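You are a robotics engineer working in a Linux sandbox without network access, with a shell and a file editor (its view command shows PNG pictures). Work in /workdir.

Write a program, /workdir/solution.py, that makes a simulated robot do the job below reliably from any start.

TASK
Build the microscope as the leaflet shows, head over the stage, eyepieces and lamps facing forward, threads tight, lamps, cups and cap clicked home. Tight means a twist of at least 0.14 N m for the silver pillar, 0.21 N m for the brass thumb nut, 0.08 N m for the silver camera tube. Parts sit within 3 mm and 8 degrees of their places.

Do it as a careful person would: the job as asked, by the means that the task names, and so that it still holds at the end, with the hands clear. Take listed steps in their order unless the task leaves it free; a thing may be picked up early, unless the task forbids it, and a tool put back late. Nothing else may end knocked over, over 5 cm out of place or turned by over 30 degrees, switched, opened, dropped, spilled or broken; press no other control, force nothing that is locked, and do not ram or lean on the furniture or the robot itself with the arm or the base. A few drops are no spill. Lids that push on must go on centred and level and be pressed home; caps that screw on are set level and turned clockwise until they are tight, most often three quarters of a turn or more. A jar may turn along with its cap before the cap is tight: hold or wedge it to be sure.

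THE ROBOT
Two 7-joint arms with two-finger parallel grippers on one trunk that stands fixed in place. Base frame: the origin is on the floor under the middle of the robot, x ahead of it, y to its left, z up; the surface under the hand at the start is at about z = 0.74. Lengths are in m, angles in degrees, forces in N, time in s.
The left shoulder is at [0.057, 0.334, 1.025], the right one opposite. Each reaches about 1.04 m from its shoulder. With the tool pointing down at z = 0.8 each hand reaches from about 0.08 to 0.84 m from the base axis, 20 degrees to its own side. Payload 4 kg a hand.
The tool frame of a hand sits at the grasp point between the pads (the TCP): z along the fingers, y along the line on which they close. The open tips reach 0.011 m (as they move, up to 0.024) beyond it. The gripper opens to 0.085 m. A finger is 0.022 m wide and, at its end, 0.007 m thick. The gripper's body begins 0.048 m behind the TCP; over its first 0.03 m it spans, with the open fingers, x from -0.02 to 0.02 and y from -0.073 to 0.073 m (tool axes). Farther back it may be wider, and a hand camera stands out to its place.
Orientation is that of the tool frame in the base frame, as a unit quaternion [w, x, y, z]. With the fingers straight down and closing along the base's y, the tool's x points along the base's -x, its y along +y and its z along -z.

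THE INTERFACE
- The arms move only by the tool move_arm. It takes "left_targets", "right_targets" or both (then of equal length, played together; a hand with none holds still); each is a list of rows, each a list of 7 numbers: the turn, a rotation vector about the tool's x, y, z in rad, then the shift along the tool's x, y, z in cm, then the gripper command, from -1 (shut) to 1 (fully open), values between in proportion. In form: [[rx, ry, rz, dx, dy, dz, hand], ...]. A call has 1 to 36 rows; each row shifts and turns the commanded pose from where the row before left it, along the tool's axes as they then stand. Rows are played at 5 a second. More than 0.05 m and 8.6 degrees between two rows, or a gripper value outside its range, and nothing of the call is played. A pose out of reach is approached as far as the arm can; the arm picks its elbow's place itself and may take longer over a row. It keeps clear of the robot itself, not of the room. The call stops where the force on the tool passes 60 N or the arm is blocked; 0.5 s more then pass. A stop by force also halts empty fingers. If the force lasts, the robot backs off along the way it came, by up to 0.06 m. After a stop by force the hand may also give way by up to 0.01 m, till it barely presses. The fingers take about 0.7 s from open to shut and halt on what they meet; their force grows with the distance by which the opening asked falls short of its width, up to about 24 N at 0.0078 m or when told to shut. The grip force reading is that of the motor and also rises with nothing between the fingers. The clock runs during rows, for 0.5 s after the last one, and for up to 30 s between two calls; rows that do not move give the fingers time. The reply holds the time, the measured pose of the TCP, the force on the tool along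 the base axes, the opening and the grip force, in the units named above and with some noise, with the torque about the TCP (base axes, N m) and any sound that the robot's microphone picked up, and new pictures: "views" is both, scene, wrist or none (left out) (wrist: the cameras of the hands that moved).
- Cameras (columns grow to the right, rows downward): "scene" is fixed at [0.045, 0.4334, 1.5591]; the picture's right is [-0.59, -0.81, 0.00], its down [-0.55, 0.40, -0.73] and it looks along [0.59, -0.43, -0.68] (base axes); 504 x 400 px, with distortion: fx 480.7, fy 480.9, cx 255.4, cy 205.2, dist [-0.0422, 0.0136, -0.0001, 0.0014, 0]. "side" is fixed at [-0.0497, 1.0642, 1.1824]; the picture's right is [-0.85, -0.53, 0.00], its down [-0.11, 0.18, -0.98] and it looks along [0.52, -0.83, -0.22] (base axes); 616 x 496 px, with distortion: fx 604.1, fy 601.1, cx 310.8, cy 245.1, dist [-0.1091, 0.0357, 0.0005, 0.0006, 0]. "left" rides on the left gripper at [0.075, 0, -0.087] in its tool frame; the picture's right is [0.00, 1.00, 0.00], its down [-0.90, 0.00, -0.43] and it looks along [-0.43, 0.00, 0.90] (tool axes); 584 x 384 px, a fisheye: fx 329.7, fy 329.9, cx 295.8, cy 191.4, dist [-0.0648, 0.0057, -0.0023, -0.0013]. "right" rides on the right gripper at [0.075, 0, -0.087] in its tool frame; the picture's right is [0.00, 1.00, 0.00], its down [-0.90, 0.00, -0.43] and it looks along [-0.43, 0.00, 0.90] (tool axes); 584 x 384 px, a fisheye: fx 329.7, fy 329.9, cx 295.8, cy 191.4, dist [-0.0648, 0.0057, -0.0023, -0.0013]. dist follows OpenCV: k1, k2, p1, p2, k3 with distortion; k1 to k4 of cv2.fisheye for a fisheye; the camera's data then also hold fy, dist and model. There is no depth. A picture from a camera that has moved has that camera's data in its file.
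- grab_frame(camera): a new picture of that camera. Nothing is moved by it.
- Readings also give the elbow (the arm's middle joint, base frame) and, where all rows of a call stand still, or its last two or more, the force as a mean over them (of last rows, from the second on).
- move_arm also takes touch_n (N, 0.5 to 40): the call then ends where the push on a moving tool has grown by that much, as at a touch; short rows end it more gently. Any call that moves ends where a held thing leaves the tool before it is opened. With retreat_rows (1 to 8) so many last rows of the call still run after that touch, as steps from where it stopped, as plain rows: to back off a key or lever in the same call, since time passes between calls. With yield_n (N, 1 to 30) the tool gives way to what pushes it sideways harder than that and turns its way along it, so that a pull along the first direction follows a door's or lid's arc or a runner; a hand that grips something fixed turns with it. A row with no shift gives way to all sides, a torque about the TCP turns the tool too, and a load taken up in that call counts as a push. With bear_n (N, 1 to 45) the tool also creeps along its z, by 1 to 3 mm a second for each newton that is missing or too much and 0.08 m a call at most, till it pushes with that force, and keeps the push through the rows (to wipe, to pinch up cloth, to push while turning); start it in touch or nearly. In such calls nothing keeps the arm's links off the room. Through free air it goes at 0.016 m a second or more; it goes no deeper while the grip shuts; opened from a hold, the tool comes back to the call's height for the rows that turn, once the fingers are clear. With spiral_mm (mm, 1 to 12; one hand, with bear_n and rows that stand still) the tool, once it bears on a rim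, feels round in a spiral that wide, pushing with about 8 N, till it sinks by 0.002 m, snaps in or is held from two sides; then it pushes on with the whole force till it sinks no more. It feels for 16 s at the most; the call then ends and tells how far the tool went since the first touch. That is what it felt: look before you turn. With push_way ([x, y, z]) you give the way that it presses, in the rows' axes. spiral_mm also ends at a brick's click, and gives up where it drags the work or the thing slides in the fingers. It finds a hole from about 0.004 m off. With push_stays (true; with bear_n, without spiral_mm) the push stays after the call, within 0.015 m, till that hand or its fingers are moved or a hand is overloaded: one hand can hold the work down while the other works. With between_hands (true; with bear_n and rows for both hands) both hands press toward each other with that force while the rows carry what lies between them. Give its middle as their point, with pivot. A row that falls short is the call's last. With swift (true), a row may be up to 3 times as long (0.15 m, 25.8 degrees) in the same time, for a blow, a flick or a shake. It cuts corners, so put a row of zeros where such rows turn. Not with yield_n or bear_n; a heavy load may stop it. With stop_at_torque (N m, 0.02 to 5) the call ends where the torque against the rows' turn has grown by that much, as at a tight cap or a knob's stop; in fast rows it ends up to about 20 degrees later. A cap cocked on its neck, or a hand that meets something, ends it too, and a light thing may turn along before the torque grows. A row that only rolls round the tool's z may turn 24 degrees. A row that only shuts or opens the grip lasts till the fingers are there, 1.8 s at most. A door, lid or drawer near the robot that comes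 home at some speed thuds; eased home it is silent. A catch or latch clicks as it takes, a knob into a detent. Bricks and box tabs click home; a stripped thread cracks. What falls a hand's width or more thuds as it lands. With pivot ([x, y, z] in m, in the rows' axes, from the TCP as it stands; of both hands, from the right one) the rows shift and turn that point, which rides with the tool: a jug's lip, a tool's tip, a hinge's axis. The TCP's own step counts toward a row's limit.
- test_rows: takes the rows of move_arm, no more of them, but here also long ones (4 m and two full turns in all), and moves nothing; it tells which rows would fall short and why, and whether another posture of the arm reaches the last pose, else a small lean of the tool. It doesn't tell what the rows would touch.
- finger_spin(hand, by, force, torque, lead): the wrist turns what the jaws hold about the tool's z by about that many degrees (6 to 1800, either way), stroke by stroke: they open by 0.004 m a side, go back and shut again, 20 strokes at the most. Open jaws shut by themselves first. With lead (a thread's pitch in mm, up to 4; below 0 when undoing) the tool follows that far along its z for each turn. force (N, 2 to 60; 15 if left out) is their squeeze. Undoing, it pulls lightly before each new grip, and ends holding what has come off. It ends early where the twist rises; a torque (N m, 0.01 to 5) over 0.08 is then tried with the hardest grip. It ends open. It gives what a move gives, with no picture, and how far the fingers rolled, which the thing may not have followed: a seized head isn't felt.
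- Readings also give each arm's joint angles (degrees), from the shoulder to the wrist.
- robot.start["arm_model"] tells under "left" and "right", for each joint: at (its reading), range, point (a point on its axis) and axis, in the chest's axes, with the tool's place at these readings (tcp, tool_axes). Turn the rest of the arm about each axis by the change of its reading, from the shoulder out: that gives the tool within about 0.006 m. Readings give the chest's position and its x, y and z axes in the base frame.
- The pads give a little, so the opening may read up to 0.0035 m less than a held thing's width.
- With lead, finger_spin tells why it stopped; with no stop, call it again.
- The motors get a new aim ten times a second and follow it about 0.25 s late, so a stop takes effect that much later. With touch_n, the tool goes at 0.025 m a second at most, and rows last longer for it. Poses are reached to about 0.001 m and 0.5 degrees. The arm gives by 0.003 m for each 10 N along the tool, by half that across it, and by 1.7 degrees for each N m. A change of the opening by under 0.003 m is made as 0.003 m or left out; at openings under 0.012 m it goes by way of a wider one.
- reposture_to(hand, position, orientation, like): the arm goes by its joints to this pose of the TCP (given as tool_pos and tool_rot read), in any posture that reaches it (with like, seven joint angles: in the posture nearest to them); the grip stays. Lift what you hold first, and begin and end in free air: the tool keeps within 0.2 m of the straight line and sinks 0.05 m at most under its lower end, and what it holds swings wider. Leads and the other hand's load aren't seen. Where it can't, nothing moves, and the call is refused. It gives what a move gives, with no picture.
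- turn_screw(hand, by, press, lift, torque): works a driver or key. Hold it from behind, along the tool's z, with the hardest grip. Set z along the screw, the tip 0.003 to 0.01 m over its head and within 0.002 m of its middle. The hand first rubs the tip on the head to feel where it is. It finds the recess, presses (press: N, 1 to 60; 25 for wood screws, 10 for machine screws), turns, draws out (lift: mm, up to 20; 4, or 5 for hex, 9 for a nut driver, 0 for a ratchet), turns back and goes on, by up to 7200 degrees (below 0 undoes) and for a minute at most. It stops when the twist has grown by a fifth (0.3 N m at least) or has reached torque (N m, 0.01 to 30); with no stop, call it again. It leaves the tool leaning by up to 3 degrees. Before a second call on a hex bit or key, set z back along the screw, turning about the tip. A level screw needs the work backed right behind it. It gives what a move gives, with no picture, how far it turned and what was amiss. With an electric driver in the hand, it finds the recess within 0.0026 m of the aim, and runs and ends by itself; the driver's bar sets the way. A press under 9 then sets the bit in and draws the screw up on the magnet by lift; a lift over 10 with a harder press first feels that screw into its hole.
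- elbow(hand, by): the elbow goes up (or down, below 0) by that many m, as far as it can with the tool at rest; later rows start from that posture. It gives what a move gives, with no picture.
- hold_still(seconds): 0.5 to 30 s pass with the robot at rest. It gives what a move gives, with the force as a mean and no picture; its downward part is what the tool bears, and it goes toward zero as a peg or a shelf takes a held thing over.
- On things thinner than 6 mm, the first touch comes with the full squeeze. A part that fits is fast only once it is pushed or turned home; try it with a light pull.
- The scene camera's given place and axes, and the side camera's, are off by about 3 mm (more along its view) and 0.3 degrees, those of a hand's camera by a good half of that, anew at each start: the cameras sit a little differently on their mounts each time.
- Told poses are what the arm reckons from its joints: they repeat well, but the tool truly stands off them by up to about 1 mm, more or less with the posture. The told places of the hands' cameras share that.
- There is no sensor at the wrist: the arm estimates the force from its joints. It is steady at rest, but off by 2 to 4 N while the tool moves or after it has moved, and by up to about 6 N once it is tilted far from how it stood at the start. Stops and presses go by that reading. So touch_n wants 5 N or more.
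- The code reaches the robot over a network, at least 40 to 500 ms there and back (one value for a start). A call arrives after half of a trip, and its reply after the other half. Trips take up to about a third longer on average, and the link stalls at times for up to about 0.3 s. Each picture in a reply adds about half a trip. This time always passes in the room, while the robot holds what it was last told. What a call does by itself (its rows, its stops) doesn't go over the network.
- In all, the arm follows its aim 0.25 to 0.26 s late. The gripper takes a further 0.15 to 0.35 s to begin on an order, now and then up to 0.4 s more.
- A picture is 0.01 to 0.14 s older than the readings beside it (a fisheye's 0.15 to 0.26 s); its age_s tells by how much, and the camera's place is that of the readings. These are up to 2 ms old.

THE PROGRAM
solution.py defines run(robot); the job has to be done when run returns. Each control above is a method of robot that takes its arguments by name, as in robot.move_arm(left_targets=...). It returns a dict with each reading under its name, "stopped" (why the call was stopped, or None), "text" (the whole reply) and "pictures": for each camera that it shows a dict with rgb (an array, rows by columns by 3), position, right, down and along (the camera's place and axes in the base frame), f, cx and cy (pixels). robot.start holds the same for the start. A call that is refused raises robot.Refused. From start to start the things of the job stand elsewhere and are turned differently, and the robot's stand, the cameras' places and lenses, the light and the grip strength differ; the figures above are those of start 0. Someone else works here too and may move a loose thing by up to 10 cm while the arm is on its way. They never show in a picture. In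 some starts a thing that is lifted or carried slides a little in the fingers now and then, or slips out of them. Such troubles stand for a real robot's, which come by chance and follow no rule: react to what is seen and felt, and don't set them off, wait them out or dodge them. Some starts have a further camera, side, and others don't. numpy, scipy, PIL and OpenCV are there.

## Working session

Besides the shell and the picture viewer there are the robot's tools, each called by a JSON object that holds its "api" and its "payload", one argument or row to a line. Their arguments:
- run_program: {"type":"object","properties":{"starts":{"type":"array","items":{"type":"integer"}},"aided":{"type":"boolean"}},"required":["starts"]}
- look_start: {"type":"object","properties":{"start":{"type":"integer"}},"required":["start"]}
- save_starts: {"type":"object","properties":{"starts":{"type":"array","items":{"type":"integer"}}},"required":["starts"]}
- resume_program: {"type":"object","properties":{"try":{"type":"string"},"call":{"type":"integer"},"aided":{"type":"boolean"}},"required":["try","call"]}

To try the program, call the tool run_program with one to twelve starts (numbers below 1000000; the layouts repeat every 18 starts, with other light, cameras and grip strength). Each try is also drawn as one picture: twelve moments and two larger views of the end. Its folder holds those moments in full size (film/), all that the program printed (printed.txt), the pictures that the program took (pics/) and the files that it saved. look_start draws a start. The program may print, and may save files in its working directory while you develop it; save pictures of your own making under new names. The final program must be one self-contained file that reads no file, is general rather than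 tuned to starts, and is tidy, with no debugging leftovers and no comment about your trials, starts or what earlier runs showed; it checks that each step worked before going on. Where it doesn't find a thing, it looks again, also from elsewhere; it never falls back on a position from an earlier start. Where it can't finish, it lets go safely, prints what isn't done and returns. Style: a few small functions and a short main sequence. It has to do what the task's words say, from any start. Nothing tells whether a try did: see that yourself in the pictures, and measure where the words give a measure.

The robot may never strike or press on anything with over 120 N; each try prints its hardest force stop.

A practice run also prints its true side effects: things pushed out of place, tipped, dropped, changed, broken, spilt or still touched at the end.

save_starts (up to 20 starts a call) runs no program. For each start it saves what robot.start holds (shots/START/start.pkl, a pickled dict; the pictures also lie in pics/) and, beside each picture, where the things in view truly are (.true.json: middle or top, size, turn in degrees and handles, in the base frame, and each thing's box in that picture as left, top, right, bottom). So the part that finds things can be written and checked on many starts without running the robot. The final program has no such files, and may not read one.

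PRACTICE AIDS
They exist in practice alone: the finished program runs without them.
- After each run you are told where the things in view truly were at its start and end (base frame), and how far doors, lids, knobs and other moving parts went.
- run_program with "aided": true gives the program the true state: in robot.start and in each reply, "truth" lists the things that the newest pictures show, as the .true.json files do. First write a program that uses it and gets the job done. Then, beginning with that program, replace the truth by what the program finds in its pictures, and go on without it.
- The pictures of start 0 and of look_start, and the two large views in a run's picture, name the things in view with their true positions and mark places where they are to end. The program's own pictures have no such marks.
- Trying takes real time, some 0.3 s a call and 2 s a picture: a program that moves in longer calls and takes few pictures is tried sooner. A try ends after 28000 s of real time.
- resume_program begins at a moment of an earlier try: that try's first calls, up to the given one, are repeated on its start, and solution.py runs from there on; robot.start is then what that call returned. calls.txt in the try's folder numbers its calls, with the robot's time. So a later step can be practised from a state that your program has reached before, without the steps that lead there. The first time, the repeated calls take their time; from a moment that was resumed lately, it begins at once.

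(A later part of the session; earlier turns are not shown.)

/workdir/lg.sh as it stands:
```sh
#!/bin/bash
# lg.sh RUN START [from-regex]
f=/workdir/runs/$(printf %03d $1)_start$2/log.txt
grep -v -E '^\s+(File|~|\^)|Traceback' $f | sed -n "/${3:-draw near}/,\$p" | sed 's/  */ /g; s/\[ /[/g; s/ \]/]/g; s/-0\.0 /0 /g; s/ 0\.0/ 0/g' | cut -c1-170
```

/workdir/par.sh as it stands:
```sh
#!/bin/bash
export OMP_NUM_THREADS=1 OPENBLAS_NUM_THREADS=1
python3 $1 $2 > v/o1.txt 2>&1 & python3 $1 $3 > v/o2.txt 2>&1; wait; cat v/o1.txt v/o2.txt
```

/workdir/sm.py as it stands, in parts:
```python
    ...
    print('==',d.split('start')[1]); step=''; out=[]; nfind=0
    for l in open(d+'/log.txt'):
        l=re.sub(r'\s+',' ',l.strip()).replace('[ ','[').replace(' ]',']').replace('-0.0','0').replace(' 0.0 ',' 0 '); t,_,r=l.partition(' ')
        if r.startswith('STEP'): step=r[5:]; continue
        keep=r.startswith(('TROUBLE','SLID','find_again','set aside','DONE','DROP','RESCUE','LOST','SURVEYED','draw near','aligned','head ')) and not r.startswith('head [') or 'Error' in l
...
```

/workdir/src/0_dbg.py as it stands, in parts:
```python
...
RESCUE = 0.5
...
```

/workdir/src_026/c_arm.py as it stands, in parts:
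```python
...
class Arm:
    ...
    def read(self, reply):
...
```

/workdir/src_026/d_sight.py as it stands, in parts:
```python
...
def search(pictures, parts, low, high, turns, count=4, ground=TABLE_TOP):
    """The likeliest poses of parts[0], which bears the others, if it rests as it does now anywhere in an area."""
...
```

{"api": "run_program", "payload": {
  "starts": [109,110,111,112,113,114,115,116,117,118],
  "aided": true
}}

```text
start 109: the program ran to its end; ended at 2942 s after 1438 calls; force stops 0; side effects: none; picture: runs/027_start109/film.png
truly, at the start (base frame, m): microscope base middle [0.633, -0.082, 0.761], turned -88.0 degrees; black stage plate middle [0.652, -0.241, 0.759], turned -95.0 degrees; stage clip middle [0.728, -0.233, 0.768], turned -95.0 degrees; stage clip middle [0.724, -0.282, 0.768], turned -95.0 degrees; blue spacer sleeve middle [0.65, 0.203, 0.787], turned 1.0 degrees; red thrust ring middle [0.646, -0.316, 0.758], turned -95.0 degrees; focus arm middle [0.538, 0.099, 0.765], turned -105.0 degrees; steel washer middle [0.64, -0.385, 0.757], turned -95.0 degrees; microscope head middle [0.712, 0.324, 0.818], turned -105.0 degrees; green eyepiece camera middle [0.481, -0.286, 0.766], turned 138.0 degrees; eyepiece middle [0.557, -0.458, 0.765], turned -97.0 degrees; eyepiece middle [0.466, -0.137, 0.765], turned -163.0 degrees; spot lamp middle [0.728, -0.343, 0.805], turned -95.0 degrees; spot lamp middle [0.723, -0.403, 0.805], turned -95.0 degrees; silver pillar middle [0.738, 0.073, 0.837], turned -71.0 degrees; brass thumb nut middle [0.454, -0.193, 0.747], turned -75.0 degrees
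truly, at the end (base frame, m): microscope base middle [0.58, -0.086, 0.761], turned -88.0 degrees; black stage plate middle [0.652, -0.241, 0.759], turned -95.0 degrees; stage clip middle [0.728, -0.233, 0.768], turned -95.0 degrees; stage clip middle [0.724, -0.283, 0.768], turned -95.0 degrees; blue spacer sleeve middle [0.65, 0.203, 0.787], turned 1.0 degrees; red thrust ring middle [0.646, -0.316, 0.758], turned -95.0 degrees; focus arm middle [0.538, 0.099, 0.765], turned -105.0 degrees; steel washer middle [0.64, -0.386, 0.757], turned -95.0 degrees; microscope head middle [0.712, 0.324, 0.818], turned -105.0 degrees; green eyepiece camera middle [0.481, -0.286, 0.766], turned 138.0 degrees; eyepiece middle [0.557, -0.458, 0.765], turned -97.0 degrees; eyepiece middle [0.391, -0.27, 0.765], turned -146.0 degrees; spot lamp middle [0.408, -0.401, 0.75], turned 51.0 degrees; spot lamp middle [0.719, -0.402, 0.805], turned -102.0 degrees; silver pillar middle [0.738, 0.073, 0.837], turned -71.0 degrees; brass thumb nut middle [0.36, -0.181, 0.747], turned -103.0 degrees

start 110: the program ran to its end; ended at 2218 s after 1055 calls; force stops 0; side effects: none; picture: runs/027_start110/film.png
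truly, at the start (base frame, m): microscope base middle [0.606, 0.093, 0.761], turned -89.0 degrees; black stage plate middle [0.642, -0.125, 0.759], turned -78.0 degrees; stage clip middle [0.713, -0.094, 0.768], turned -78.0 degrees; stage clip middle [0.723, -0.143, 0.768], turned -78.0 degrees; blue spacer sleeve middle [0.791, 0.332, 0.787], turned 92.0 degrees; red thrust ring middle [0.658, -0.198, 0.758], turned -78.0 degrees; focus arm middle [0.597, 0.242, 0.765], turned -86.0 degrees; steel washer middle [0.673, -0.266, 0.757], turned -78.0 degrees; microscope head middle [0.627, 0.383, 0.818], turned -80.0 degrees; green eyepiece camera middle [0.455, -0.212, 0.766], turned -12.0 degrees; eyepiece middle [0.796, 0.072, 0.765], turned 19.0 degrees; eyepiece middle [0.831, -0.234, 0.765], turned 114.0 degrees; spot lamp middle [0.745, -0.2, 0.805], turned -78.0 degrees; spot lamp middle [0.758, -0.258, 0.805], turned -78.0 degrees; silver pillar middle [0.779, 0.21, 0.837], turned -79.0 degrees; brass thumb nut middle [0.525, -0.049, 0.747], turned 158.0 degrees
truly, at the end (base frame, m): microscope base middle [0.547, 0.092, 0.761], turned -87.0 degrees; black stage plate middle [0.507, 0.09, 0.765], turned -13.0 degrees; stage clip middle [0.534, 0.111, 0.766], turned -87.0 degrees; stage clip middle [0.536, 0.071, 0.766], turned -88.0 degrees; blue spacer sleeve middle [0.622, 0.096, 0.817], turned 63.0 degrees; red thrust ring middle [0.622, 0.095, 0.867], turned -117.0 degrees; focus arm middle [0.559, 0.092, 0.893], turned -87.0 degrees; steel washer middle [0.622, 0.095, 0.92], turned -107.0 degrees; microscope head middle [0.499, 0.09, 0.918], turned -88.0 degrees; green eyepiece camera middle [0.518, 0.091, 1.012], turned -84.0 degrees; eyepiece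 middle [0.47, 0.057, 0.991], turned 121.0 degrees; eyepiece middle [0.468, 0.121, 0.991], turned -108.0 degrees; spot lamp middle [0.534, 0.157, 0.804], turned -88.0 degrees; spot lamp middle [0.54, 0.025, 0.804], turned -87.0 degrees; silver pillar middle [0.622, 0.095, 0.859], turned -136.0 degrees; brass thumb nut middle [0.622, 0.095, 0.928], turned -112.0 degrees
Stopped, because no hand can turn the clip. Not done: the last check.

start 111: the program ran to its end; ended at 2084 s after 1233 calls; force stops 0; side effects: none; picture: runs/027_start111/film.png
truly, at the start (base frame, m): microscope base middle [0.608, 0.005, 0.761], turned -94.0 degrees; black stage plate middle [0.666, -0.176, 0.759], turned -90.0 degrees; stage clip middle [0.741, -0.161, 0.768], turned -90.0 degrees; stage clip middle [0.741, -0.211, 0.768], turned -90.0 degrees; blue spacer sleeve middle [0.87, 0.197, 0.787], turned -118.0 degrees; red thrust ring middle [0.666, -0.251, 0.758], turned -90.0 degrees; focus arm middle [0.57, 0.198, 0.765], turned -89.0 degrees; steel washer middle [0.666, -0.321, 0.757], turned -90.0 degrees; microscope head middle [0.465, 0.313, 0.818], turned -114.0 degrees; green eyepiece camera middle [0.454, -0.406, 0.766], turned -113.0 degrees; eyepiece middle [0.585, -0.507, 0.765], turned -40.0 degrees; eyepiece middle [0.496, -0.28, 0.765], turned -111.0 degrees; spot lamp middle [0.751, -0.271, 0.805], turned -90.0 degrees; spot lamp middle [0.751, -0.331, 0.805], turned -90.0 degrees; silver pillar middle [0.731, 0.182, 0.837], turned -74.0 degrees; brass thumb nut middle [0.761, -0.477, 0.747], turned -7.0 degrees
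truly, at the end (base frame, m): microscope base middle [0.547, 0.009, 0.761], turned -95.0 degrees; black stage plate middle [0.666, -0.176, 0.759], turned -90.0 degrees; stage clip middle [0.741, -0.161, 0.768], turned -90.0 degrees; stage clip middle [0.741, -0.211, 0.768], turned -90.0 degrees; blue spacer sleeve middle [0.87, 0.197, 0.787], turned -118.0 degrees; red thrust ring middle [0.666, -0.251, 0.758], turned -90.0 degrees; focus arm middle [0.387, 0.186, 0.765], turned -96.0 degrees; steel washer middle [0.666, -0.321, 0.757], turned -90.0 degrees; microscope head middle [0.465, 0.313, 0.818], turned -114.0 degrees; green eyepiece camera middle [0.539, -0.179, 0.766], turned -139.0 degrees; eyepiece middle [0.585, -0.507, 0.765], turned -40.0 degrees; eyepiece middle [0.496, -0.28, 0.765], turned -111.0 degrees; spot lamp middle [0.719, -0.296, 0.758], turned 64.0 degrees; spot lamp middle [0.75, -0.331, 0.805], turned -87.0 degrees; silver pillar middle [0.656, 0.221, 0.756], turned -122.0 degrees; brass thumb nut middle [0.479, -0.211, 0.747], turned -115.0 degrees

start 112: the program ran to its end; ended at 475 s after 296 calls; force stops 0; side effects: none; picture: runs/027_start112/film.png
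truly, at the start (base frame, m): microscope base middle [0.652, -0.017, 0.761], turned -90.0 degrees; black stage plate middle [0.656, -0.196, 0.759], turned -88.0 degrees; stage clip middle [0.73, -0.178, 0.768], turned -88.0 degrees; stage clip middle [0.732, -0.228, 0.768], turned -88.0 degrees; blue spacer sleeve middle [0.644, 0.299, 0.787], turned 62.0 degrees; red thrust ring middle [0.658, -0.271, 0.758], turned -88.0 degrees; focus arm middle [0.871, 0.307, 0.765], turned 109.0 degrees; steel washer middle [0.661, -0.341, 0.757], turned -88.0 degrees; microscope head middle [0.536, 0.276, 0.818], turned 37.0 degrees; green eyepiece camera middle [0.712, -0.462, 0.766], turned 110.0 degrees; eyepiece middle [0.54, -0.209, 0.765], turned -130.0 degrees; eyepiece middle [0.5, -0.398, 0.765], turned -84.0 degrees; spot lamp middle [0.744, -0.288, 0.805], turned -88.0 degrees; spot lamp middle [0.746, -0.347, 0.805], turned -88.0 degrees; silver pillar middle [0.733, 0.177, 0.837], turned -88.0 degrees; brass thumb nut middle [0.46, -0.208, 0.747], turned -73.0 degrees
truly, at the end (base frame, m): microscope base middle [0.647, -0.017, 0.761], turned -89.0 degrees; black stage plate middle [0.656, -0.196, 0.759], turned -88.0 degrees; stage clip middle [0.73, -0.178, 0.768], turned -88.0 degrees; stage clip middle [0.732, -0.228, 0.768], turned -88.0 degrees; blue spacer sleeve middle [0.644, 0.299, 0.787], turned 62.0 degrees; red thrust ring middle [0.658, -0.271, 0.758], turned -88.0 degrees; focus arm middle [0.871, 0.307, 0.765], turned 109.0 degrees; steel washer middle [0.661, -0.341, 0.757], turned -88.0 degrees; microscope head middle [0.536, 0.276, 0.818], turned 37.0 degrees; green eyepiece camera middle [0.712, -0.462, 0.766], turned 110.0 degrees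; eyepiece middle [0.54, -0.209, 0.765], turned -130.0 degrees; eyepiece middle [0.5, -0.398, 0.765], turned -84.0 degrees; spot lamp middle [0.744, -0.288, 0.805], turned -88.0 degrees; spot lamp middle [0.746, -0.347, 0.805], turned -88.0 degrees; silver pillar middle [0.733, 0.177, 0.837], turned -88.0 degrees; brass thumb nut middle [0.46, -0.208, 0.747], turned -73.0 degrees
Stopped, because a part slipped out of the right hand. Not done: fitting the plate, fitting the clip, fitting the clip, fitting the pillar, fitting the lamp, fitting the lamp, fitting the sleeve, fitting the ring, fitting the focus arm, fitting the washer, fitting the nut, fitting the cap, fitting the head, fitting the tube, fitting the camera, fitting the eyepiece, fitting the eyepiece, fitting the cup, fitting the cup, the last check.

start 113: the program ran to its end; ended at 1888 s after 915 calls; force stops 0; side effects: none; picture: runs/027_start113/film.png
truly, at the start (base frame, m): microscope base middle [0.598, 0.088, 0.761], turned -84.0 degrees; black stage plate middle [0.66, -0.069, 0.759], turned -91.0 degrees; stage clip middle [0.735, -0.056, 0.768], turned -91.0 degrees; stage clip middle [0.734, -0.106, 0.768], turned -91.0 degrees; blue spacer sleeve middle [0.784, 0.332, 0.787], turned 82.0 degrees; red thrust ring middle [0.658, -0.144, 0.758], turned -91.0 degrees; focus arm middle [0.626, 0.25, 0.765], turned -97.0 degrees; steel washer middle [0.656, -0.214, 0.757], turned -91.0 degrees; microscope head middle [0.444, 0.285, 0.818], turned 117.0 degrees; green eyepiece camera middle [0.397, -0.246, 0.766], turned -112.0 degrees; eyepiece middle [0.547, -0.227, 0.765], turned -8.0 degrees; eyepiece middle [0.356, 0.017, 0.765], turned -149.0 degrees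; spot lamp middle [0.742, -0.166, 0.805], turned -91.0 degrees; spot lamp middle [0.741, -0.226, 0.805], turned -91.0 degrees; silver pillar middle [0.784, 0.23, 0.837], turned -95.0 degrees; brass thumb nut middle [0.614, -0.315, 0.747], turned 84.0 degrees
truly, at the end (base frame, m): microscope base middle [0.555, 0.086, 0.761], turned -83.0 degrees; black stage plate middle [0.515, 0.08, 0.765], turned -9.0 degrees; stage clip middle [0.54, 0.104, 0.766], turned -82.0 degrees; stage clip middle [0.545, 0.064, 0.766], turned -83.0 degrees; blue spacer sleeve middle [0.629, 0.095, 0.817], turned 11.0 degrees; red thrust ring middle [0.629, 0.095, 0.867], turned -148.0 degrees; focus arm middle [0.566, 0.087, 0.893], turned -83.0 degrees; steel washer middle [0.629, 0.095, 0.92], turned -148.0 degrees; microscope head middle [0.507, 0.079, 0.918], turned -83.0 degrees; green eyepiece camera middle [0.526, 0.082, 1.012], turned 165.0 degrees; eyepiece middle [0.481, 0.044, 0.991], turned 52.0 degrees; eyepiece middle [0.473, 0.108, 0.991], turned -121.0 degrees; spot lamp middle [0.536, 0.15, 0.804], turned -84.0 degrees; spot lamp middle [0.553, 0.019, 0.804], turned -83.0 degrees; silver pillar middle [0.629, 0.095, 0.859], turned -147.0 degrees; brass thumb nut middle [0.629, 0.095, 0.928], turned -143.0 degrees
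The microscope is built.

start 114: the program ran to its end; ended at 1315 s after 801 calls; force stops 0; side effects: none; picture: runs/027_start114/film.png
truly, at the start (base frame, m): microscope base middle [0.567, -0.135, 0.761], turned 92.0 degrees; black stage plate middle [0.653, -0.287, 0.759], turned -90.0 degrees; stage clip middle [0.728, -0.271, 0.768], turned -90.0 degrees; stage clip middle [0.729, -0.321, 0.768], turned -90.0 degrees; blue spacer sleeve middle [0.429, 0.108, 0.787], turned -137.0 degrees; red thrust ring middle [0.654, -0.362, 0.758], turned -90.0 degrees; focus arm middle [0.577, 0.021, 0.765], turned -96.0 degrees; steel washer middle [0.654, -0.432, 0.757], turned -90.0 degrees; microscope head middle [0.643, 0.167, 0.818], turned -157.0 degrees; green eyepiece camera middle [0.74, -0.529, 0.766], turned -39.0 degrees; eyepiece middle [0.416, -0.288, 0.765], turned 59.0 degrees; eyepiece middle [0.464, -0.356, 0.765], turned -146.0 degrees; spot lamp middle [0.739, -0.381, 0.805], turned -90.0 degrees; spot lamp middle [0.739, -0.441, 0.805], turned -90.0 degrees; silver pillar middle [0.738, -0.041, 0.837], turned -84.0 degrees; brass thumb nut middle [0.8, -0.134, 0.747], turned -179.0 degrees
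truly, at the end (base frame, m): microscope base middle [0.552, -0.136, 0.761], turned 92.0 degrees; black stage plate middle [0.592, -0.135, 0.765], turned -58.0 degrees; stage clip middle [0.564, -0.156, 0.766], turned 92.0 degrees; stage clip middle [0.563, -0.117, 0.766], turned 90.0 degrees; blue spacer sleeve middle [0.432, 0.11, 0.787], turned -126.0 degrees; red thrust ring middle [0.653, -0.362, 0.758], turned -89.0 degrees; focus arm middle [0.577, 0.021, 0.765], turned -96.0 degrees; steel washer middle [0.654, -0.432, 0.757], turned -89.0 degrees; microscope head middle [0.572, 0.179, 0.818], turned 117.0 degrees; green eyepiece camera middle [0.74, -0.529, 0.766], turned -39.0 degrees; eyepiece middle [0.416, -0.288, 0.765], turned 59.0 degrees; eyepiece middle [0.464, -0.356, 0.765], turned -146.0 degrees; spot lamp middle [0.564, -0.202, 0.804], turned 92.0 degrees; spot lamp middle [0.56, -0.071, 0.804], turned 88.0 degrees; silver pillar middle [0.477, -0.139, 0.859], turned 9.0 degrees; brass thumb nut middle [0.8, -0.134, 0.747], turned -179.0 degrees
Stopped, because the base is not where it was. Not done: fitting the sleeve, fitting the ring, fitting the focus arm, fitting the washer, fitting the nut, fitting the cap, fitting the head, fitting the tube, fitting the camera, fitting the eyepiece, fitting the eyepiece, fitting the cup, fitting the cup, the last check.

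start 115: the program ran to its end; ended at 552 s after 358 calls; force stops 0; side effects: none; picture: runs/027_start115/film.png
truly, at the start (base frame, m): microscope base middle [0.635, -0.13, 0.761], turned -92.0 degrees; black stage plate middle [0.666, -0.295, 0.759], turned -84.0 degrees; stage clip middle [0.739, -0.272, 0.768], turned -84.0 degrees; stage clip middle [0.745, -0.322, 0.768], turned -84.0 degrees; blue spacer sleeve middle [0.697, 0.149, 0.787], turned 5.0 degrees; red thrust ring middle [0.674, -0.37, 0.758], turned -84.0 degrees; focus arm middle [0.562, 0.032, 0.765], turned -90.0 degrees; steel washer middle [0.682, -0.439, 0.757], turned -84.0 degrees; microscope head middle [0.563, 0.167, 0.818], turned 104.0 degrees; green eyepiece camera middle [0.528, -0.411, 0.766], turned -99.0 degrees; eyepiece middle [0.519, -0.257, 0.765], turned -167.0 degrees; eyepiece middle [0.368, -0.451, 0.765], turned 151.0 degrees; spot lamp middle [0.761, -0.38, 0.805], turned -84.0 degrees; spot lamp middle [0.768, -0.44, 0.805], turned -84.0 degrees; silver pillar middle [0.784, 0.073, 0.837], turned -82.0 degrees; brass thumb nut middle [0.791, -0.101, 0.747], turned 3.0 degrees
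truly, at the end (base frame, m): microscope base middle [0.603, -0.13, 0.761], turned -93.0 degrees; black stage plate middle [0.563, -0.128, 0.765], turned -49.0 degrees; stage clip middle [0.593, -0.11, 0.766], turned -93.0 degrees; stage clip middle [0.59, -0.15, 0.766], turned -93.0 degrees; blue spacer sleeve middle [0.659, 0.2, 0.757], turned 46.0 degrees; red thrust ring middle [0.674, -0.37, 0.758], turned -84.0 degrees; focus arm middle [0.562, 0.032, 0.765], turned -90.0 degrees; steel washer middle [0.682, -0.439, 0.757], turned -84.0 degrees; microscope head middle [0.502, 0.211, 0.818], turned -94.0 degrees; green eyepiece camera middle [0.528, -0.411, 0.766], turned -99.0 degrees; eyepiece middle [0.519, -0.257, 0.765], turned -167.0 degrees; eyepiece middle [0.368, -0.451, 0.765], turned 151.0 degrees; spot lamp middle [0.761, -0.38, 0.805], turned -84.0 degrees; spot lamp middle [0.768, -0.439, 0.805], turned -84.0 degrees; silver pillar middle [0.973, 0.365, 0.753], turned 41.0 degrees; brass thumb nut middle [0.791, -0.101, 0.747], turned 3.0 degrees
Stopped, because no hand can take the pillar where it is. Not done: fitting the pillar, fitting the lamp, fitting the lamp, fitting the sleeve, fitting the ring, fitting the focus arm, fitting the washer, fitting the nut, fitting the cap, fitting the head, fitting the tube, fitting the camera, fitting the eyepiece, fitting the eyepiece, fitting the cup, fitting the cup, the last check.

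start 116: the program ran to its end; ended at 1986 s after 1192 calls; force stops 0; side effects: none; picture: runs/027_start116/film.png
truly, at the start (base frame, m): microscope base middle [0.555, -0.113, 0.761], turned -81.0 degrees; black stage plate middle [0.663, -0.29, 0.759], turned -90.0 degrees; stage clip middle [0.738, -0.275, 0.768], turned -90.0 degrees; stage clip middle [0.738, -0.325, 0.768], turned -90.0 degrees; blue spacer sleeve middle [0.715, 0.283, 0.787], turned -164.0 degrees; red thrust ring middle [0.663, -0.365, 0.758], turned -90.0 degrees; focus arm middle [0.642, 0.055, 0.765], turned 89.0 degrees; steel washer middle [0.663, -0.435, 0.757], turned -90.0 degrees; microscope head middle [0.531, 0.172, 0.818], turned 70.0 degrees; green eyepiece camera middle [0.563, -0.45, 0.766], turned -161.0 degrees; eyepiece middle [0.655, -0.523, 0.765], turned 155.0 degrees; eyepiece middle [0.813, -0.346, 0.765], turned -10.0 degrees; spot lamp middle [0.748, -0.385, 0.805], turned -90.0 degrees; spot lamp middle [0.748, -0.445, 0.805], turned -90.0 degrees; silver pillar middle [0.787, 0.063, 0.837], turned -82.0 degrees; brass thumb nut middle [0.761, -0.152, 0.747], turned 49.0 degrees
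truly, at the end (base frame, m): microscope base middle [0.555, -0.113, 0.761], turned -81.0 degrees; black stage plate middle [0.663, -0.29, 0.759], turned -90.0 degrees; stage clip middle [0.734, -0.284, 0.763], turned -71.0 degrees; stage clip middle [0.738, -0.326, 0.768], turned -90.0 degrees; blue spacer sleeve middle [0.716, 0.29, 0.787], turned -156.0 degrees; red thrust ring middle [0.651, -0.346, 0.755], turned -91.0 degrees; focus arm middle [0.327, 0.171, 0.765], turned -81.0 degrees; steel washer middle [0.662, -0.435, 0.757], turned -90.0 degrees; microscope head middle [0.532, 0.21, 0.818], turned -81.0 degrees; green eyepiece camera middle [0.479, -0.301, 0.766], turned -122.0 degrees; eyepiece middle [0.483, -0.632, 0.755], turned 43.0 degrees; eyepiece middle [0.813, -0.346, 0.765], turned -10.0 degrees; spot lamp middle [0.816, -0.412, 0.75], turned -44.0 degrees; spot lamp middle [0.746, -0.446, 0.805], turned -92.0 degrees; silver pillar middle [0.775, 0.245, 0.752], turned -111.0 degrees; brass thumb nut middle [0.761, -0.152, 0.747], turned 49.0 degrees

start 117: the program ran to its end; ended at 1903 s after 939 calls; force stops 0; side effects: none; picture: runs/027_start117/film.png
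truly, at the start (base frame, m): microscope base middle [0.475, -0.039, 0.761], turned -95.0 degrees; black stage plate middle [0.658, -0.205, 0.759], turned -90.0 degrees; stage clip middle [0.733, -0.19, 0.768], turned -90.0 degrees; stage clip middle [0.733, -0.24, 0.768], turned -90.0 degrees; blue spacer sleeve middle [0.756, -0.005, 0.787], turned -141.0 degrees; red thrust ring middle [0.658, -0.28, 0.758], turned -90.0 degrees; focus arm middle [0.543, 0.184, 0.765], turned 34.0 degrees; steel washer middle [0.658, -0.35, 0.757], turned -90.0 degrees; microscope head middle [0.558, 0.391, 0.818], turned 26.0 degrees; green eyepiece camera middle [0.56, -0.322, 0.766], turned 58.0 degrees; eyepiece middle [0.543, -0.179, 0.765], turned -91.0 degrees; eyepiece middle [0.929, -0.299, 0.765], turned 45.0 degrees; spot lamp middle [0.743, -0.3, 0.805], turned -90.0 degrees; spot lamp middle [0.743, -0.36, 0.805], turned -90.0 degrees; silver pillar middle [0.697, 0.185, 0.837], turned -94.0 degrees; brass thumb nut middle [0.461, -0.418, 0.747], turned 111.0 degrees
truly, at the end (base frame, m): microscope base middle [0.475, -0.039, 0.761], turned -95.0 degrees; black stage plate middle [0.436, -0.036, 0.765], turned -5.0 degrees; stage clip middle [0.465, -0.018, 0.766], turned -95.0 degrees; stage clip middle [0.462, -0.058, 0.766], turned -95.0 degrees; blue spacer sleeve middle [0.55, -0.045, 0.817], turned -170.0 degrees; red thrust ring middle [0.55, -0.045, 0.867], turned -80.0 degrees; focus arm middle [0.487, -0.041, 0.893], turned -94.0 degrees; steel washer middle [0.55, -0.045, 0.92], turned -39.0 degrees; microscope head middle [0.427, -0.036, 0.918], turned -94.0 degrees; green eyepiece camera middle [0.446, -0.038, 1.012], turned 115.0 degrees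; eyepiece middle [0.399, -0.002, 0.991], turned -41.0 degrees; eyepiece middle [0.394, -0.066, 0.991], turned -164.0 degrees; spot lamp middle [0.471, 0.028, 0.804], turned -96.0 degrees; spot lamp middle [0.46, -0.104, 0.804], turned -94.0 degrees; silver pillar middle [0.55, -0.045, 0.859], turned -144.0 degrees; brass thumb nut middle [0.55, -0.045, 0.928], turned 18.0 degrees
Stopped, because no hand can turn the clip. Not done: the last check.

start 118: the program ran to its end; ended at 1545 s after 840 calls; force stops 0; side effects: none; picture: runs/027_start118/film.png
truly, at the start (base frame, m): microscope base middle [0.611, 0.042, 0.761], turned -87.0 degrees; black stage plate middle [0.607, -0.152, 0.759], turned -90.0 degrees; stage clip middle [0.682, -0.137, 0.768], turned -90.0 degrees; stage clip middle [0.682, -0.187, 0.768], turned -90.0 degrees; blue spacer sleeve middle [0.788, 0.115, 0.787], turned 71.0 degrees; red thrust ring middle [0.607, -0.227, 0.758], turned -90.0 degrees; focus arm middle [0.598, 0.224, 0.765], turned -91.0 degrees; steel washer middle [0.607, -0.297, 0.757], turned -90.0 degrees; microscope head middle [0.425, 0.252, 0.818], turned 173.0 degrees; green eyepiece camera middle [0.647, -0.409, 0.766], turned 21.0 degrees; eyepiece middle [0.889, -0.279, 0.765], turned 20.0 degrees; eyepiece middle [0.764, -0.39, 0.765], turned -171.0 degrees; spot lamp middle [0.692, -0.247, 0.805], turned -90.0 degrees; spot lamp middle [0.691, -0.307, 0.805], turned -90.0 degrees; silver pillar middle [0.741, 0.186, 0.837], turned -87.0 degrees; brass thumb nut middle [0.786, -0.053, 0.747], turned -38.0 degrees
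truly, at the end (base frame, m): microscope base middle [0.568, 0.041, 0.761], turned -86.0 degrees; black stage plate middle [0.528, 0.038, 0.765], turned -12.0 degrees; stage clip middle [0.547, 0.058, 0.774], turned -84.0 degrees; stage clip middle [0.558, 0.02, 0.766], turned -86.0 degrees; blue spacer sleeve middle [0.788, 0.115, 0.787], turned 71.0 degrees; red thrust ring middle [0.607, -0.227, 0.758], turned -90.0 degrees; focus arm middle [0.598, 0.224, 0.765], turned -91.0 degrees; steel washer middle [0.607, -0.297, 0.757], turned -90.0 degrees; microscope head middle [0.425, 0.252, 0.818], turned 173.0 degrees; green eyepiece camera middle [0.647, -0.409, 0.766], turned 21.0 degrees; eyepiece middle [0.889, -0.279, 0.765], turned 20.0 degrees; eyepiece middle [0.764, -0.39, 0.765], turned -171.0 degrees; spot lamp middle [0.436, -0.391, 0.751], turned -89.0 degrees; spot lamp middle [0.692, -0.307, 0.805], turned -90.0 degrees; silver pillar middle [0.643, 0.047, 0.859], turned -128.0 degrees; brass thumb nut middle [0.786, -0.053, 0.747], turned -38.0 degrees
Stopped, because no hand can bring the lamp to its place. Not done: fitting the lamp, fitting the lamp, fitting the sleeve, fitting the ring, fitting the focus arm, fitting the washer, fitting the nut, fitting the cap, fitting the head, fitting the tube, fitting the camera, fitting the eyepiece, fitting the eyepiece, fitting the cup, fitting the cup, the last check.
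```

```bash
cd /workdir
for s in 109 110 111 112 113 114 115 116 117 118; do echo -n "$s "; grep -E "wall" runs/027_start$s/log.txt | sed -n '1p;$p' | tr '\n' ' ' | cut -c1-150; echo; done; for s in 112 115; do ./lg.sh 27 $s | grep -v -E "sight.* 0\.[3-9][0-9] 0\.[3-9]|!.*hardest" | cut -c1-150 | head -$((s==112?9:0)); done; N=30 python3 sm.py 27 115 | cut -c1-130
```

```text
109 260 SURVEYED (wall 270 cpu 33) 2941 RESCUE cup (wall 2574 cpu 547) 

110 148 SURVEYED (wall 198 cpu 31) 2193 head -0.1 -0.2 -0.0 | 0.0 0.0 -1.1 3 (wall 2851 cpu 156) 

111 127 SURVEYED (wall 156 cpu 31) 2084 RESCUE head (wall 1956 cpu 477) 

112 207 find_again base [ 0.652 -0.018  0.74 ] (wall 230 cpu 33) 371 find_again base [ 0.648 -0.019  0.74 ] (wall 353 cpu 37) 

113 151 SURVEYED (wall 199 cpu 31) 1866 DONE (wall 2471 cpu 112) 

114 130 SURVEYED (wall 175 cpu 31) 1249 STEP sleeve (wall 1189 cpu 146) 

115 122 SURVEYED (wall 175 cpu 31) 535 STEP pillar (wall 566 cpu 58) 

116 120 SURVEYED (wall 172 cpu 31) 1986 RESCUE plate (wall 1754 cpu 370) 

117 116 SURVEYED (wall 180 cpu 31) 1880 head -0.2 1.0 -0.0 | 0.0 0.0 0.5 3 (wall 2717 cpu 134) 

118 196 SURVEYED (wall 214 cpu 33) 1395 STEP lamp (wall 1276 cpu 163) 

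120 draw near 095 from [0.652 -0.017] -179.6
120 set aside cup
120 plan cup left cost 1.6 tilt 0 z [0. 0. -1.] x [-0.71 -0.71 -0.]
152 grasp w 30.0 of 36.0 F [0.8 1.8 2.9]
163 in hand[19] 0.18 0.24 00 w 30.0
173 plan base right cost 1.6 tilt 15 z [0.18 0.18 -0.97] x [0.68 0.69 0.26]
197 ! r stopped in row 1 (right hand): the held thing left the tool; the commanded pose is now the measured one
197 grasp w 9.2 of 42.0 F [1. -0.3 0.3]
197 TROUBLE the fingers did not close on the base as they should
== 115
100 : draw near 0.030 from [0.635 -0.13] 177.9 
122 : [17] base in [1 3 0 -1 -1] 
122 : SURVEYED (wall 175 cpu 31) 
122 : set aside head 
164 : set aside tube 
249 plate (wall 260 cpu 36): [32] base in [0 0 0 0 0] 
301 clip (wall 322 cpu 38): [40] clip held [0 2 -1 2 -5] 
331 clip (wall 322 cpu 38): [44] clip in [0 0 -1 0 0] 
348 clip (wall 322 cpu 38): aligned clip 0 0 0 | 0 0.0 0.8 
421 pillar (wall 383 cpu 41): [53] pillar held [-1 1 1 3 0] 
421 pillar (wall 383 cpu 41): SLID[53] 0.27 0.08 0.22 [-0. -0. -3.] w 24.5 
423 pillar (wall 383 cpu 41): TROUBLE the pillar does not go on 
436 pillar (wall 383 cpu 41): [54] pillar held [-1 1 4 3 0] 
445 pillar (wall 383 cpu 41): [55] sleeve loose [-40 50 -30 90 0] 
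445 pillar (wall 383 cpu 41): [55] pillar loose [3 133 -84 90 0] 
445 pillar (wall 383 cpu 41): sight[55] pillar 0.16 0.16 
448 pillar (wall 485 cpu 42): [56] pillar loose [186 286 -84 90 0] 
448 pillar (wall 485 cpu 42): sight[56] pillar 0.05 0.05 
448 pillar (wall 485 cpu 42): find_again pillar [0.784 0.075 0.748] (wall 489 cpu 42) 
468 pillar (wall 485 cpu 42): pillar [0.764 06 0.752] 177 tilt 90 [0.3 0.13 0.11] 
483 pillar (wall 485 cpu 42): [60] pillar loose [298 420 0 0 0] 
491 pillar (wall 485 cpu 42): pillar [0.763 061 0.752] 177 tilt 90 [0.28 0.12 0.1] 
491 pillar (wall 485 cpu 42): pillar [0.763 061 0.752] -3 tilt 90 [0.28 0.24 0.13] 
491 pillar (wall 485 cpu 42): set aside pillar 
491 pillar (wall 485 cpu 42): TROUBLE no hand can take the pillar where it is 
504 pillar (wall 542 cpu 51): set aside pillar 
504 pillar (wall 542 cpu 51): TROUBLE no hand can take the pillar where it is 
514 pillar (wall 551 cpu 54): set aside pillar 
514 pillar (wall 551 cpu 54): TROUBLE no hand can take the pillar where it is 
525 pillar (wall 559 cpu 56): set aside pillar 
```

```bash
cd /workdir && sed -i "s/step=r\[5:\]/step=r[5:].split(' (')[0]/; s/    for l in open(d+'\/log.txt'):/    for l in open(d+'\/log.txt'):\n        l=re.sub(r'\\\\(wall.*','',l)/" sm.py && ./lg.sh 27 115 "STEP pillar" | head -16 | cut -c1-190; echo; ./lg.sh 27 114 "STEP sleeve" | head -16 | cut -c1-140; ./lg.sh 27 114 | grep -c TROUBLE
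```

```text
348 STEP pillar (wall 383 cpu 41)
348 plan pillar left cost 0.8 tilt 30 z [0.43 -0.25 -0.87] x [0.75 -0.43 0.5]
359 sight[47] pillar 0.52 0.28 : -0.1 0.1 0 | 0 0 -0.0
361 sight[48] pillar 0.54 0.32 : 0 0.2 0 | 0 0 -0.0
370 grasp w 24.8 of 25.0 F [-0.3 -0.9 -2.1]
377 in hand[50] 0.27 0.27 00 w 24.8
377 sight[50] base 0.84 0.84 : -0.5 -0.6 0 | 0 0 -0.1
383 in hand[51] 0.27 0.28 00 w 24.8
383 short 7.3 0.2 0.6 7.3 | 0 -0.4 -0.1
400 ! l the left tool went since the first touch: [0.0001, -0.0007, -0.0009]
402 in hand[52] 0.27 0.21 00 w 24.5
402 short 6.6 -0.3 1.3 6.6 | -0.2 -0.1 -0.1
419 ! l the left tool went since the first touch: [-0.0009, -0.005, -0.001]
421 TRUTH[53] pillar held [-1 1 1 3 0]
421 SLID[53] 0.27 08 0.22 [-0. -0. -3.] w 24.5
421 short 2.7 -3.3 7.1 2.7 | -0.3 -0.2 0.1

710 STEP sleeve (wall 695 cpu 53)
710 plan sleeve right cost 2.3 tilt 45 z [-0.5 0.5 -0.71] x [0.5 -0.5 -0.71]
710 way r risk 1.89 legs [2, 11, 17, 3] hand 9/9@0/30 link 30/30@0/30 strain 0.2
731 TRUTH[66] lamp in [0 0 1 0 0]
731 sight[66] sleeve 0.72 0.73 : 0.4 0.4 0 | 0 0 -0.0
734 sight[67] sleeve 0.74 0.72 : -0.1 -0.1 0 | 0 0 -0.0
740 grasp w 34.0 of 34.0 F [-0.8 -1.2 0.5]
751 in hand[69] 0.63 0.67 00 w 34.0
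751 sight[69] base 0.59 00 : -0.3 0 0 | 0 0 0
751 TROUBLE the base is not where it was
761 in hand[70] 0.63 0.66 00 w 34.0
770 sight[71] sleeve 0.64 0.64 : 0.5 0.4 0 | 0 0 -0.9
774 find_again base [0.552 -0.137 0.74] (wall 754 cpu 61)
795 base [0.552 -0.137 0.74] 2 tilt 0 [0.72 0.72 0.18]
795 way r risk 1.25 legs [18, 2] hand 30/9@19/9 link 30/28@20/28 strain 0.1
810 way r risk 1.25 legs [2, 13, 2] hand 15/15@17/15 link 27/27@0/28 strain 0.1
7
```

```bash
cd /workdir && N=46 python3 sm.py 27 118 | cut -c1-120
```

```text
== 118
121 : draw near 0.040 from [0.611 0.042] -177.4 
121 : set aside cup 
196 : [23] base in [1 -4 0 -1 1] 
196 : SURVEYED 
196 : set aside tube 
205 : [24] base in [0 -1 0 0 0] 
274 plate: [31] lamp loose [-1 0 0 0 -4] 
316 clip: [36] clip held [2 -2 -1 0 5] 
326 clip: [37] clip held [2 -1 0 0 2] 
326 clip: SLID[37] 0.14 0.05 0.31 [3. 2. -13.] w 12.7 
337 clip: [38] clip in [-7 -3 8 16 2] 
344 clip: [39] clip in [-7 -2 8 16 -2] 
437 pillar: [50] clip in [-8 -2 8 16 1] 
618 lamp: [55] lamp held [-2 2 2 4 3] 
624 lamp: [56] clip in [-7 -1 8 16 -3] 
663 lamp: TROUBLE the lamp does not click 
673 lamp: [57] lamp held [11 22 19 39 36] 
683 lamp: [58] lamp loose [24 5 -48 69 7] 
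683 lamp: sight[58] lamp 0.08 0.08 
683 lamp: find_again lamp [0.702 -0.245 0.764] 
698 lamp: lamp [0.76 -0.233 0.751] 134 tilt 77 [0.46 0.45 0.43] 
730 lamp: [62] lamp loose [-1 -3 6 -8 53] 
740 lamp: lamp [0.76 -0.234 0.751] 134 tilt 77 [0.38 0.31 0.28] 
740 lamp: lamp [0.759 -0.234 0.749] 151 tilt 68 [0.57 0.57 0.49] 
754 lamp: set aside lamp 
762 lamp: [65] lamp loose [-1 -1 1 1 36] 
780 lamp: ! r stopped in row 4 (right hand): the held thing left the tool; the commanded pose is now the measured one 
780 lamp: TROUBLE a part slipped out of the right hand 
790 lamp: find_again lamp [0.759 -0.234 0.74] 
799 lamp: [68] lamp loose [-40 -10 -20 60 -166] 
812 lamp: lamp [0.771 -0.233 0.751] 164 tilt 76 [0.5 0.5 0.49] 
838 lamp: [71] lamp loose [-1 -2 10 -16 30] 
847 lamp: lamp [0.771 -0.234 0.751] 163 tilt 76 [0.37 0.2 0.2] 
847 lamp: lamp [0.769 -0.233 0.75] 168 tilt 64 [0.41 0.35 0.35] 
847 lamp: set aside lamp 
862 lamp: sight[75] lamp 0.28 0.27 
889 lamp: [77] lamp held [2 1 11 -15 -19] 
900 lamp: [78] lamp loose [3 -1 0 0 -20] 
900 lamp: set aside lamp 
922 lamp: [81] lamp held [-1 -2 1 0 -19] 
938 lamp: set aside lamp x2
994 lamp: [92] lamp held [-1 -2 -1 1 -20] 
1005 lamp: TROUBLE no hand can bring the lamp to its place 
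1015 lamp: set aside lamp x4
1149 lamp: ! r stopped in row 2 (right hand): the held thing left the tool; the commanded pose is now the measured one 
1149 lamp: TROUBLE a part slipped out of the right hand 
```

```bash
cd /workdir && cat > st.py <<'EOF'
import glob,re,sys,collections
S=collections.defaultdict(list)
for d in sorted(sum([glob.glob(f'runs/{int(r):03d}_start*') for r in sys.argv[1:]],[])):
    try: L=open(d+'/log.txt').read().split('\n')
    except: continue
    step=None; cur=None
    for l in L:
        w=l.split()
        if len(w)<2: continue
        if w[1]=='STEP': step=w[2]; cur=[]; S[step].append(cur)
        if w[1]=='plan' and cur is not None and not cur and w[2]==step: cur.append(w[-0] and re.search(r'(left|right).*tilt (\d+)',l).expand(r'\1\2').replace('eft','').replace('ight','')+':')
        if w[1]=='short' and cur is not None: cur.append(w[2])
        if w[1].startswith('SLID') and cur is not None: cur.append('S')
        if w[1]=='press' and cur is not None and w[2]=='F': cur.append('F'+w[3])
for k,v in S.items(): print(k,' | '.join(' '.join(c) for c in v if len(c)>1))
EOF
python3 st.py 26 27; ./lg.sh 27 118 "STEP lamp" | sed -n 1,26p | cut -c1-110
```

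```text
plate r0: 0.6 | r0: 1.1 | r0: 0.8 | r0: 0.9 | r0: 0.7 | r0: 0.4 | r0: 1.1 | r0: 1.1 | r0: 1.1 | r0: 1.1
clip r15: 11.4 -0.5 | r15: -0.1 | r15: S -0.5 | r15: 0.7 | r15: 0.5 | r15: -0.2 | r15: 12.6 -0.3 | r15: 0.3 | r15: 0.8 | r15: 10.6 -0.7 | r15: 0.3 | r15: 11.2 -1.6 | r0: 0.4 | r0: -0.6 | r15: -0.7 | r15: 12.8 -0.2 | r15: S 2.6 | r0: 0.1 | r15: S 0.6 | r0: -0.2
pillar l15: 1.1 | l15: -0.2 | l30: 0.4 | l15: 0.3 | l15: 0.3 | l15: -0.0 | r15: 0.2 | l30: 7.3 6.6 S 2.7 | l15: -0.1 | l15: -0.6
lamp r15: 1.6 | r45: 2.0 | r15: 1.6 | r45: 1.6 | r45: 1.8 | r45: 1.8 | r45: 1.2 | r45: 1.8 | l45: 1.8 F5 F11 F15 F19 | r45: 1.6 F4 F8 F11 F16 F20 | r15: 1.7 F4 F8 F10 F13 F15 F17 | r45: 1.5 F5 F8 F11 F16 F19 | r45: 1.4 F4 F10 F13 F18 | r45: 1.3 F10 F14 F18 | r15: 1.4 F4 F10 F12 F15 F20 | r0: 1.2 F6 F12 F15 F16 | r15: 8.4 -4.4 F8 F11 F6 F8 F11 F14 F9 F9 F7 F6 F6 F7
sleeve l45: 146.8 -0.2 | l45: 0.2 | r45: 0.4 | l45: 5.7 | l45: 0.1 | l45: 16.2 0.7 | l45: -0.4
ring r10: 2.5 | r10: 31.6 0.1 | r0: -1.7 | r0: -0.4 | r10: 1.0 | r20: 0.3 | r0: -1.6
focus l0: 46.1 -0.8 | l15: 47.3 0.6 | l0: -0.0 | l0: 1.2 | l0: 0.6 | l0: 0.4
washer l10: 0.2 | r0: -0.5 | r0: -0.3 | r10: -0.8 | r10: 0.9 | r0: 0.0
nut l0: 0.4 | r0: 0.4 | r0: 0.8 | l15: 1.1 | r15: 0.7 | r0: -0.0
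cap r15: 0.9 | r15: 1.4 | r0: 2.4 | r15: 1.6 F3 F6 F8 F11 | r15: 1.5 F8 F10 | r15: 1.6 F6 F11 F13
head l0: 0.7 | l0: 0.5 | l0: 0.6 | l0: 0.0 | l0: 46.7 -0.7 | l0: 46.7 -0.4
tube l30: 12.8 11.5 10.4 | r15: 1.4 | r15: 0.7 | r15: 1.2 | r30: 4.6 0.5
camera r15: -0.1 | r15: -0.2 | r30: -1.5 | r0: -0.3
eyepiece r30: 2.9 | r15: 20.3 3.2 | r15: 22.5 12.2 2.8 | r30: -0.2 | r30: -1.2 | r15: -0.2 | r15: -1.1 | r30: 0.0 | r45: -0.2
cup r15: -2.1 | r15: 4.3 -1.2 F17 F19 | r15: -0.4 F11 F15 F19 F22 | r15: -0.5 F8 F12 F16 F16 | r15: -0.0 F10 F13 F18 F20 | r30: 0.4 F6 F11 F15 F17 | r30: 1.2 F7 F12 F17 F20
583 STEP lamp (wall 538 cpu 42)
583 plan lamp right cost 4.7 tilt 15 z [0.26 01 -0.97] x [0.97 03 0.26]
594 sight[52] lamp 0.60 0.65 : 0.1 0.1 0 | 0 0 -1.6
597 sight[53] lamp 0.58 0.60 : 0 0.2 0 | 0 0 -0.1
608 grasp w 17.5 of 17.6 F [1.4 1.2 0.9]
618 TRUTH[55] lamp held [-2 2 2 4 3]
618 in hand[55] 0.51 04 06 w 17.5
618 sight[55] base 0.47 0.68 : 0.4 -0.7 0 | 0 0 0.2
624 TRUTH[56] clip in [-7 -1 8 16 -3]
624 in hand[56] 0.51 03 07 w 17.5
624 short 8.4 -0.2 -0.1 8.4 | -0.1 0.1 0.3
642 ! r the right tool went since the first touch: [-0.0039, -0.0012, -0.0131]
644 short -4.4 2.9 -0.4 -4.4 | -0.2 0.7 2.1
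645 press F 8 3.3 -0.6 -4.4 | -0.2 0.4 2.6
646 press F 11 3.5 -2.8 -6.4 | -0.6 0.8 2.6
647 press F 6 5.9 -4.3 -13.8 | -0.6 0.2 2.9
648 press F 8 6.0 -4.2 -14.0 | -0.7 0.2 2.9
650 press F 11 4.2 -4.4 -14.4 | -0.7 0.6 2.8
651 press F 14 4.7 -4.2 -15.2 | -0.7 0.6 2.8
652 press F 9 4.6 -3.3 -21.5 | -0.6 0.5 2.6
653 press F 9 5.2 -3.2 -24.2 | -0.5 0.3 2.6
654 press F 7 5.9 -2.8 -27.8 | -0.5 0.3 2.7
656 press F 6 5.2 -2.5 -32.3 | -0.3 0.3 2.7
657 press F 6 5.5 -2.3 -33.4 | -0.3 0.3 2.7
658 press F 7 5.5 -2.9 -37.1 | -0.3 0.3 2.7
663 TROUBLE the lamp does not click
```

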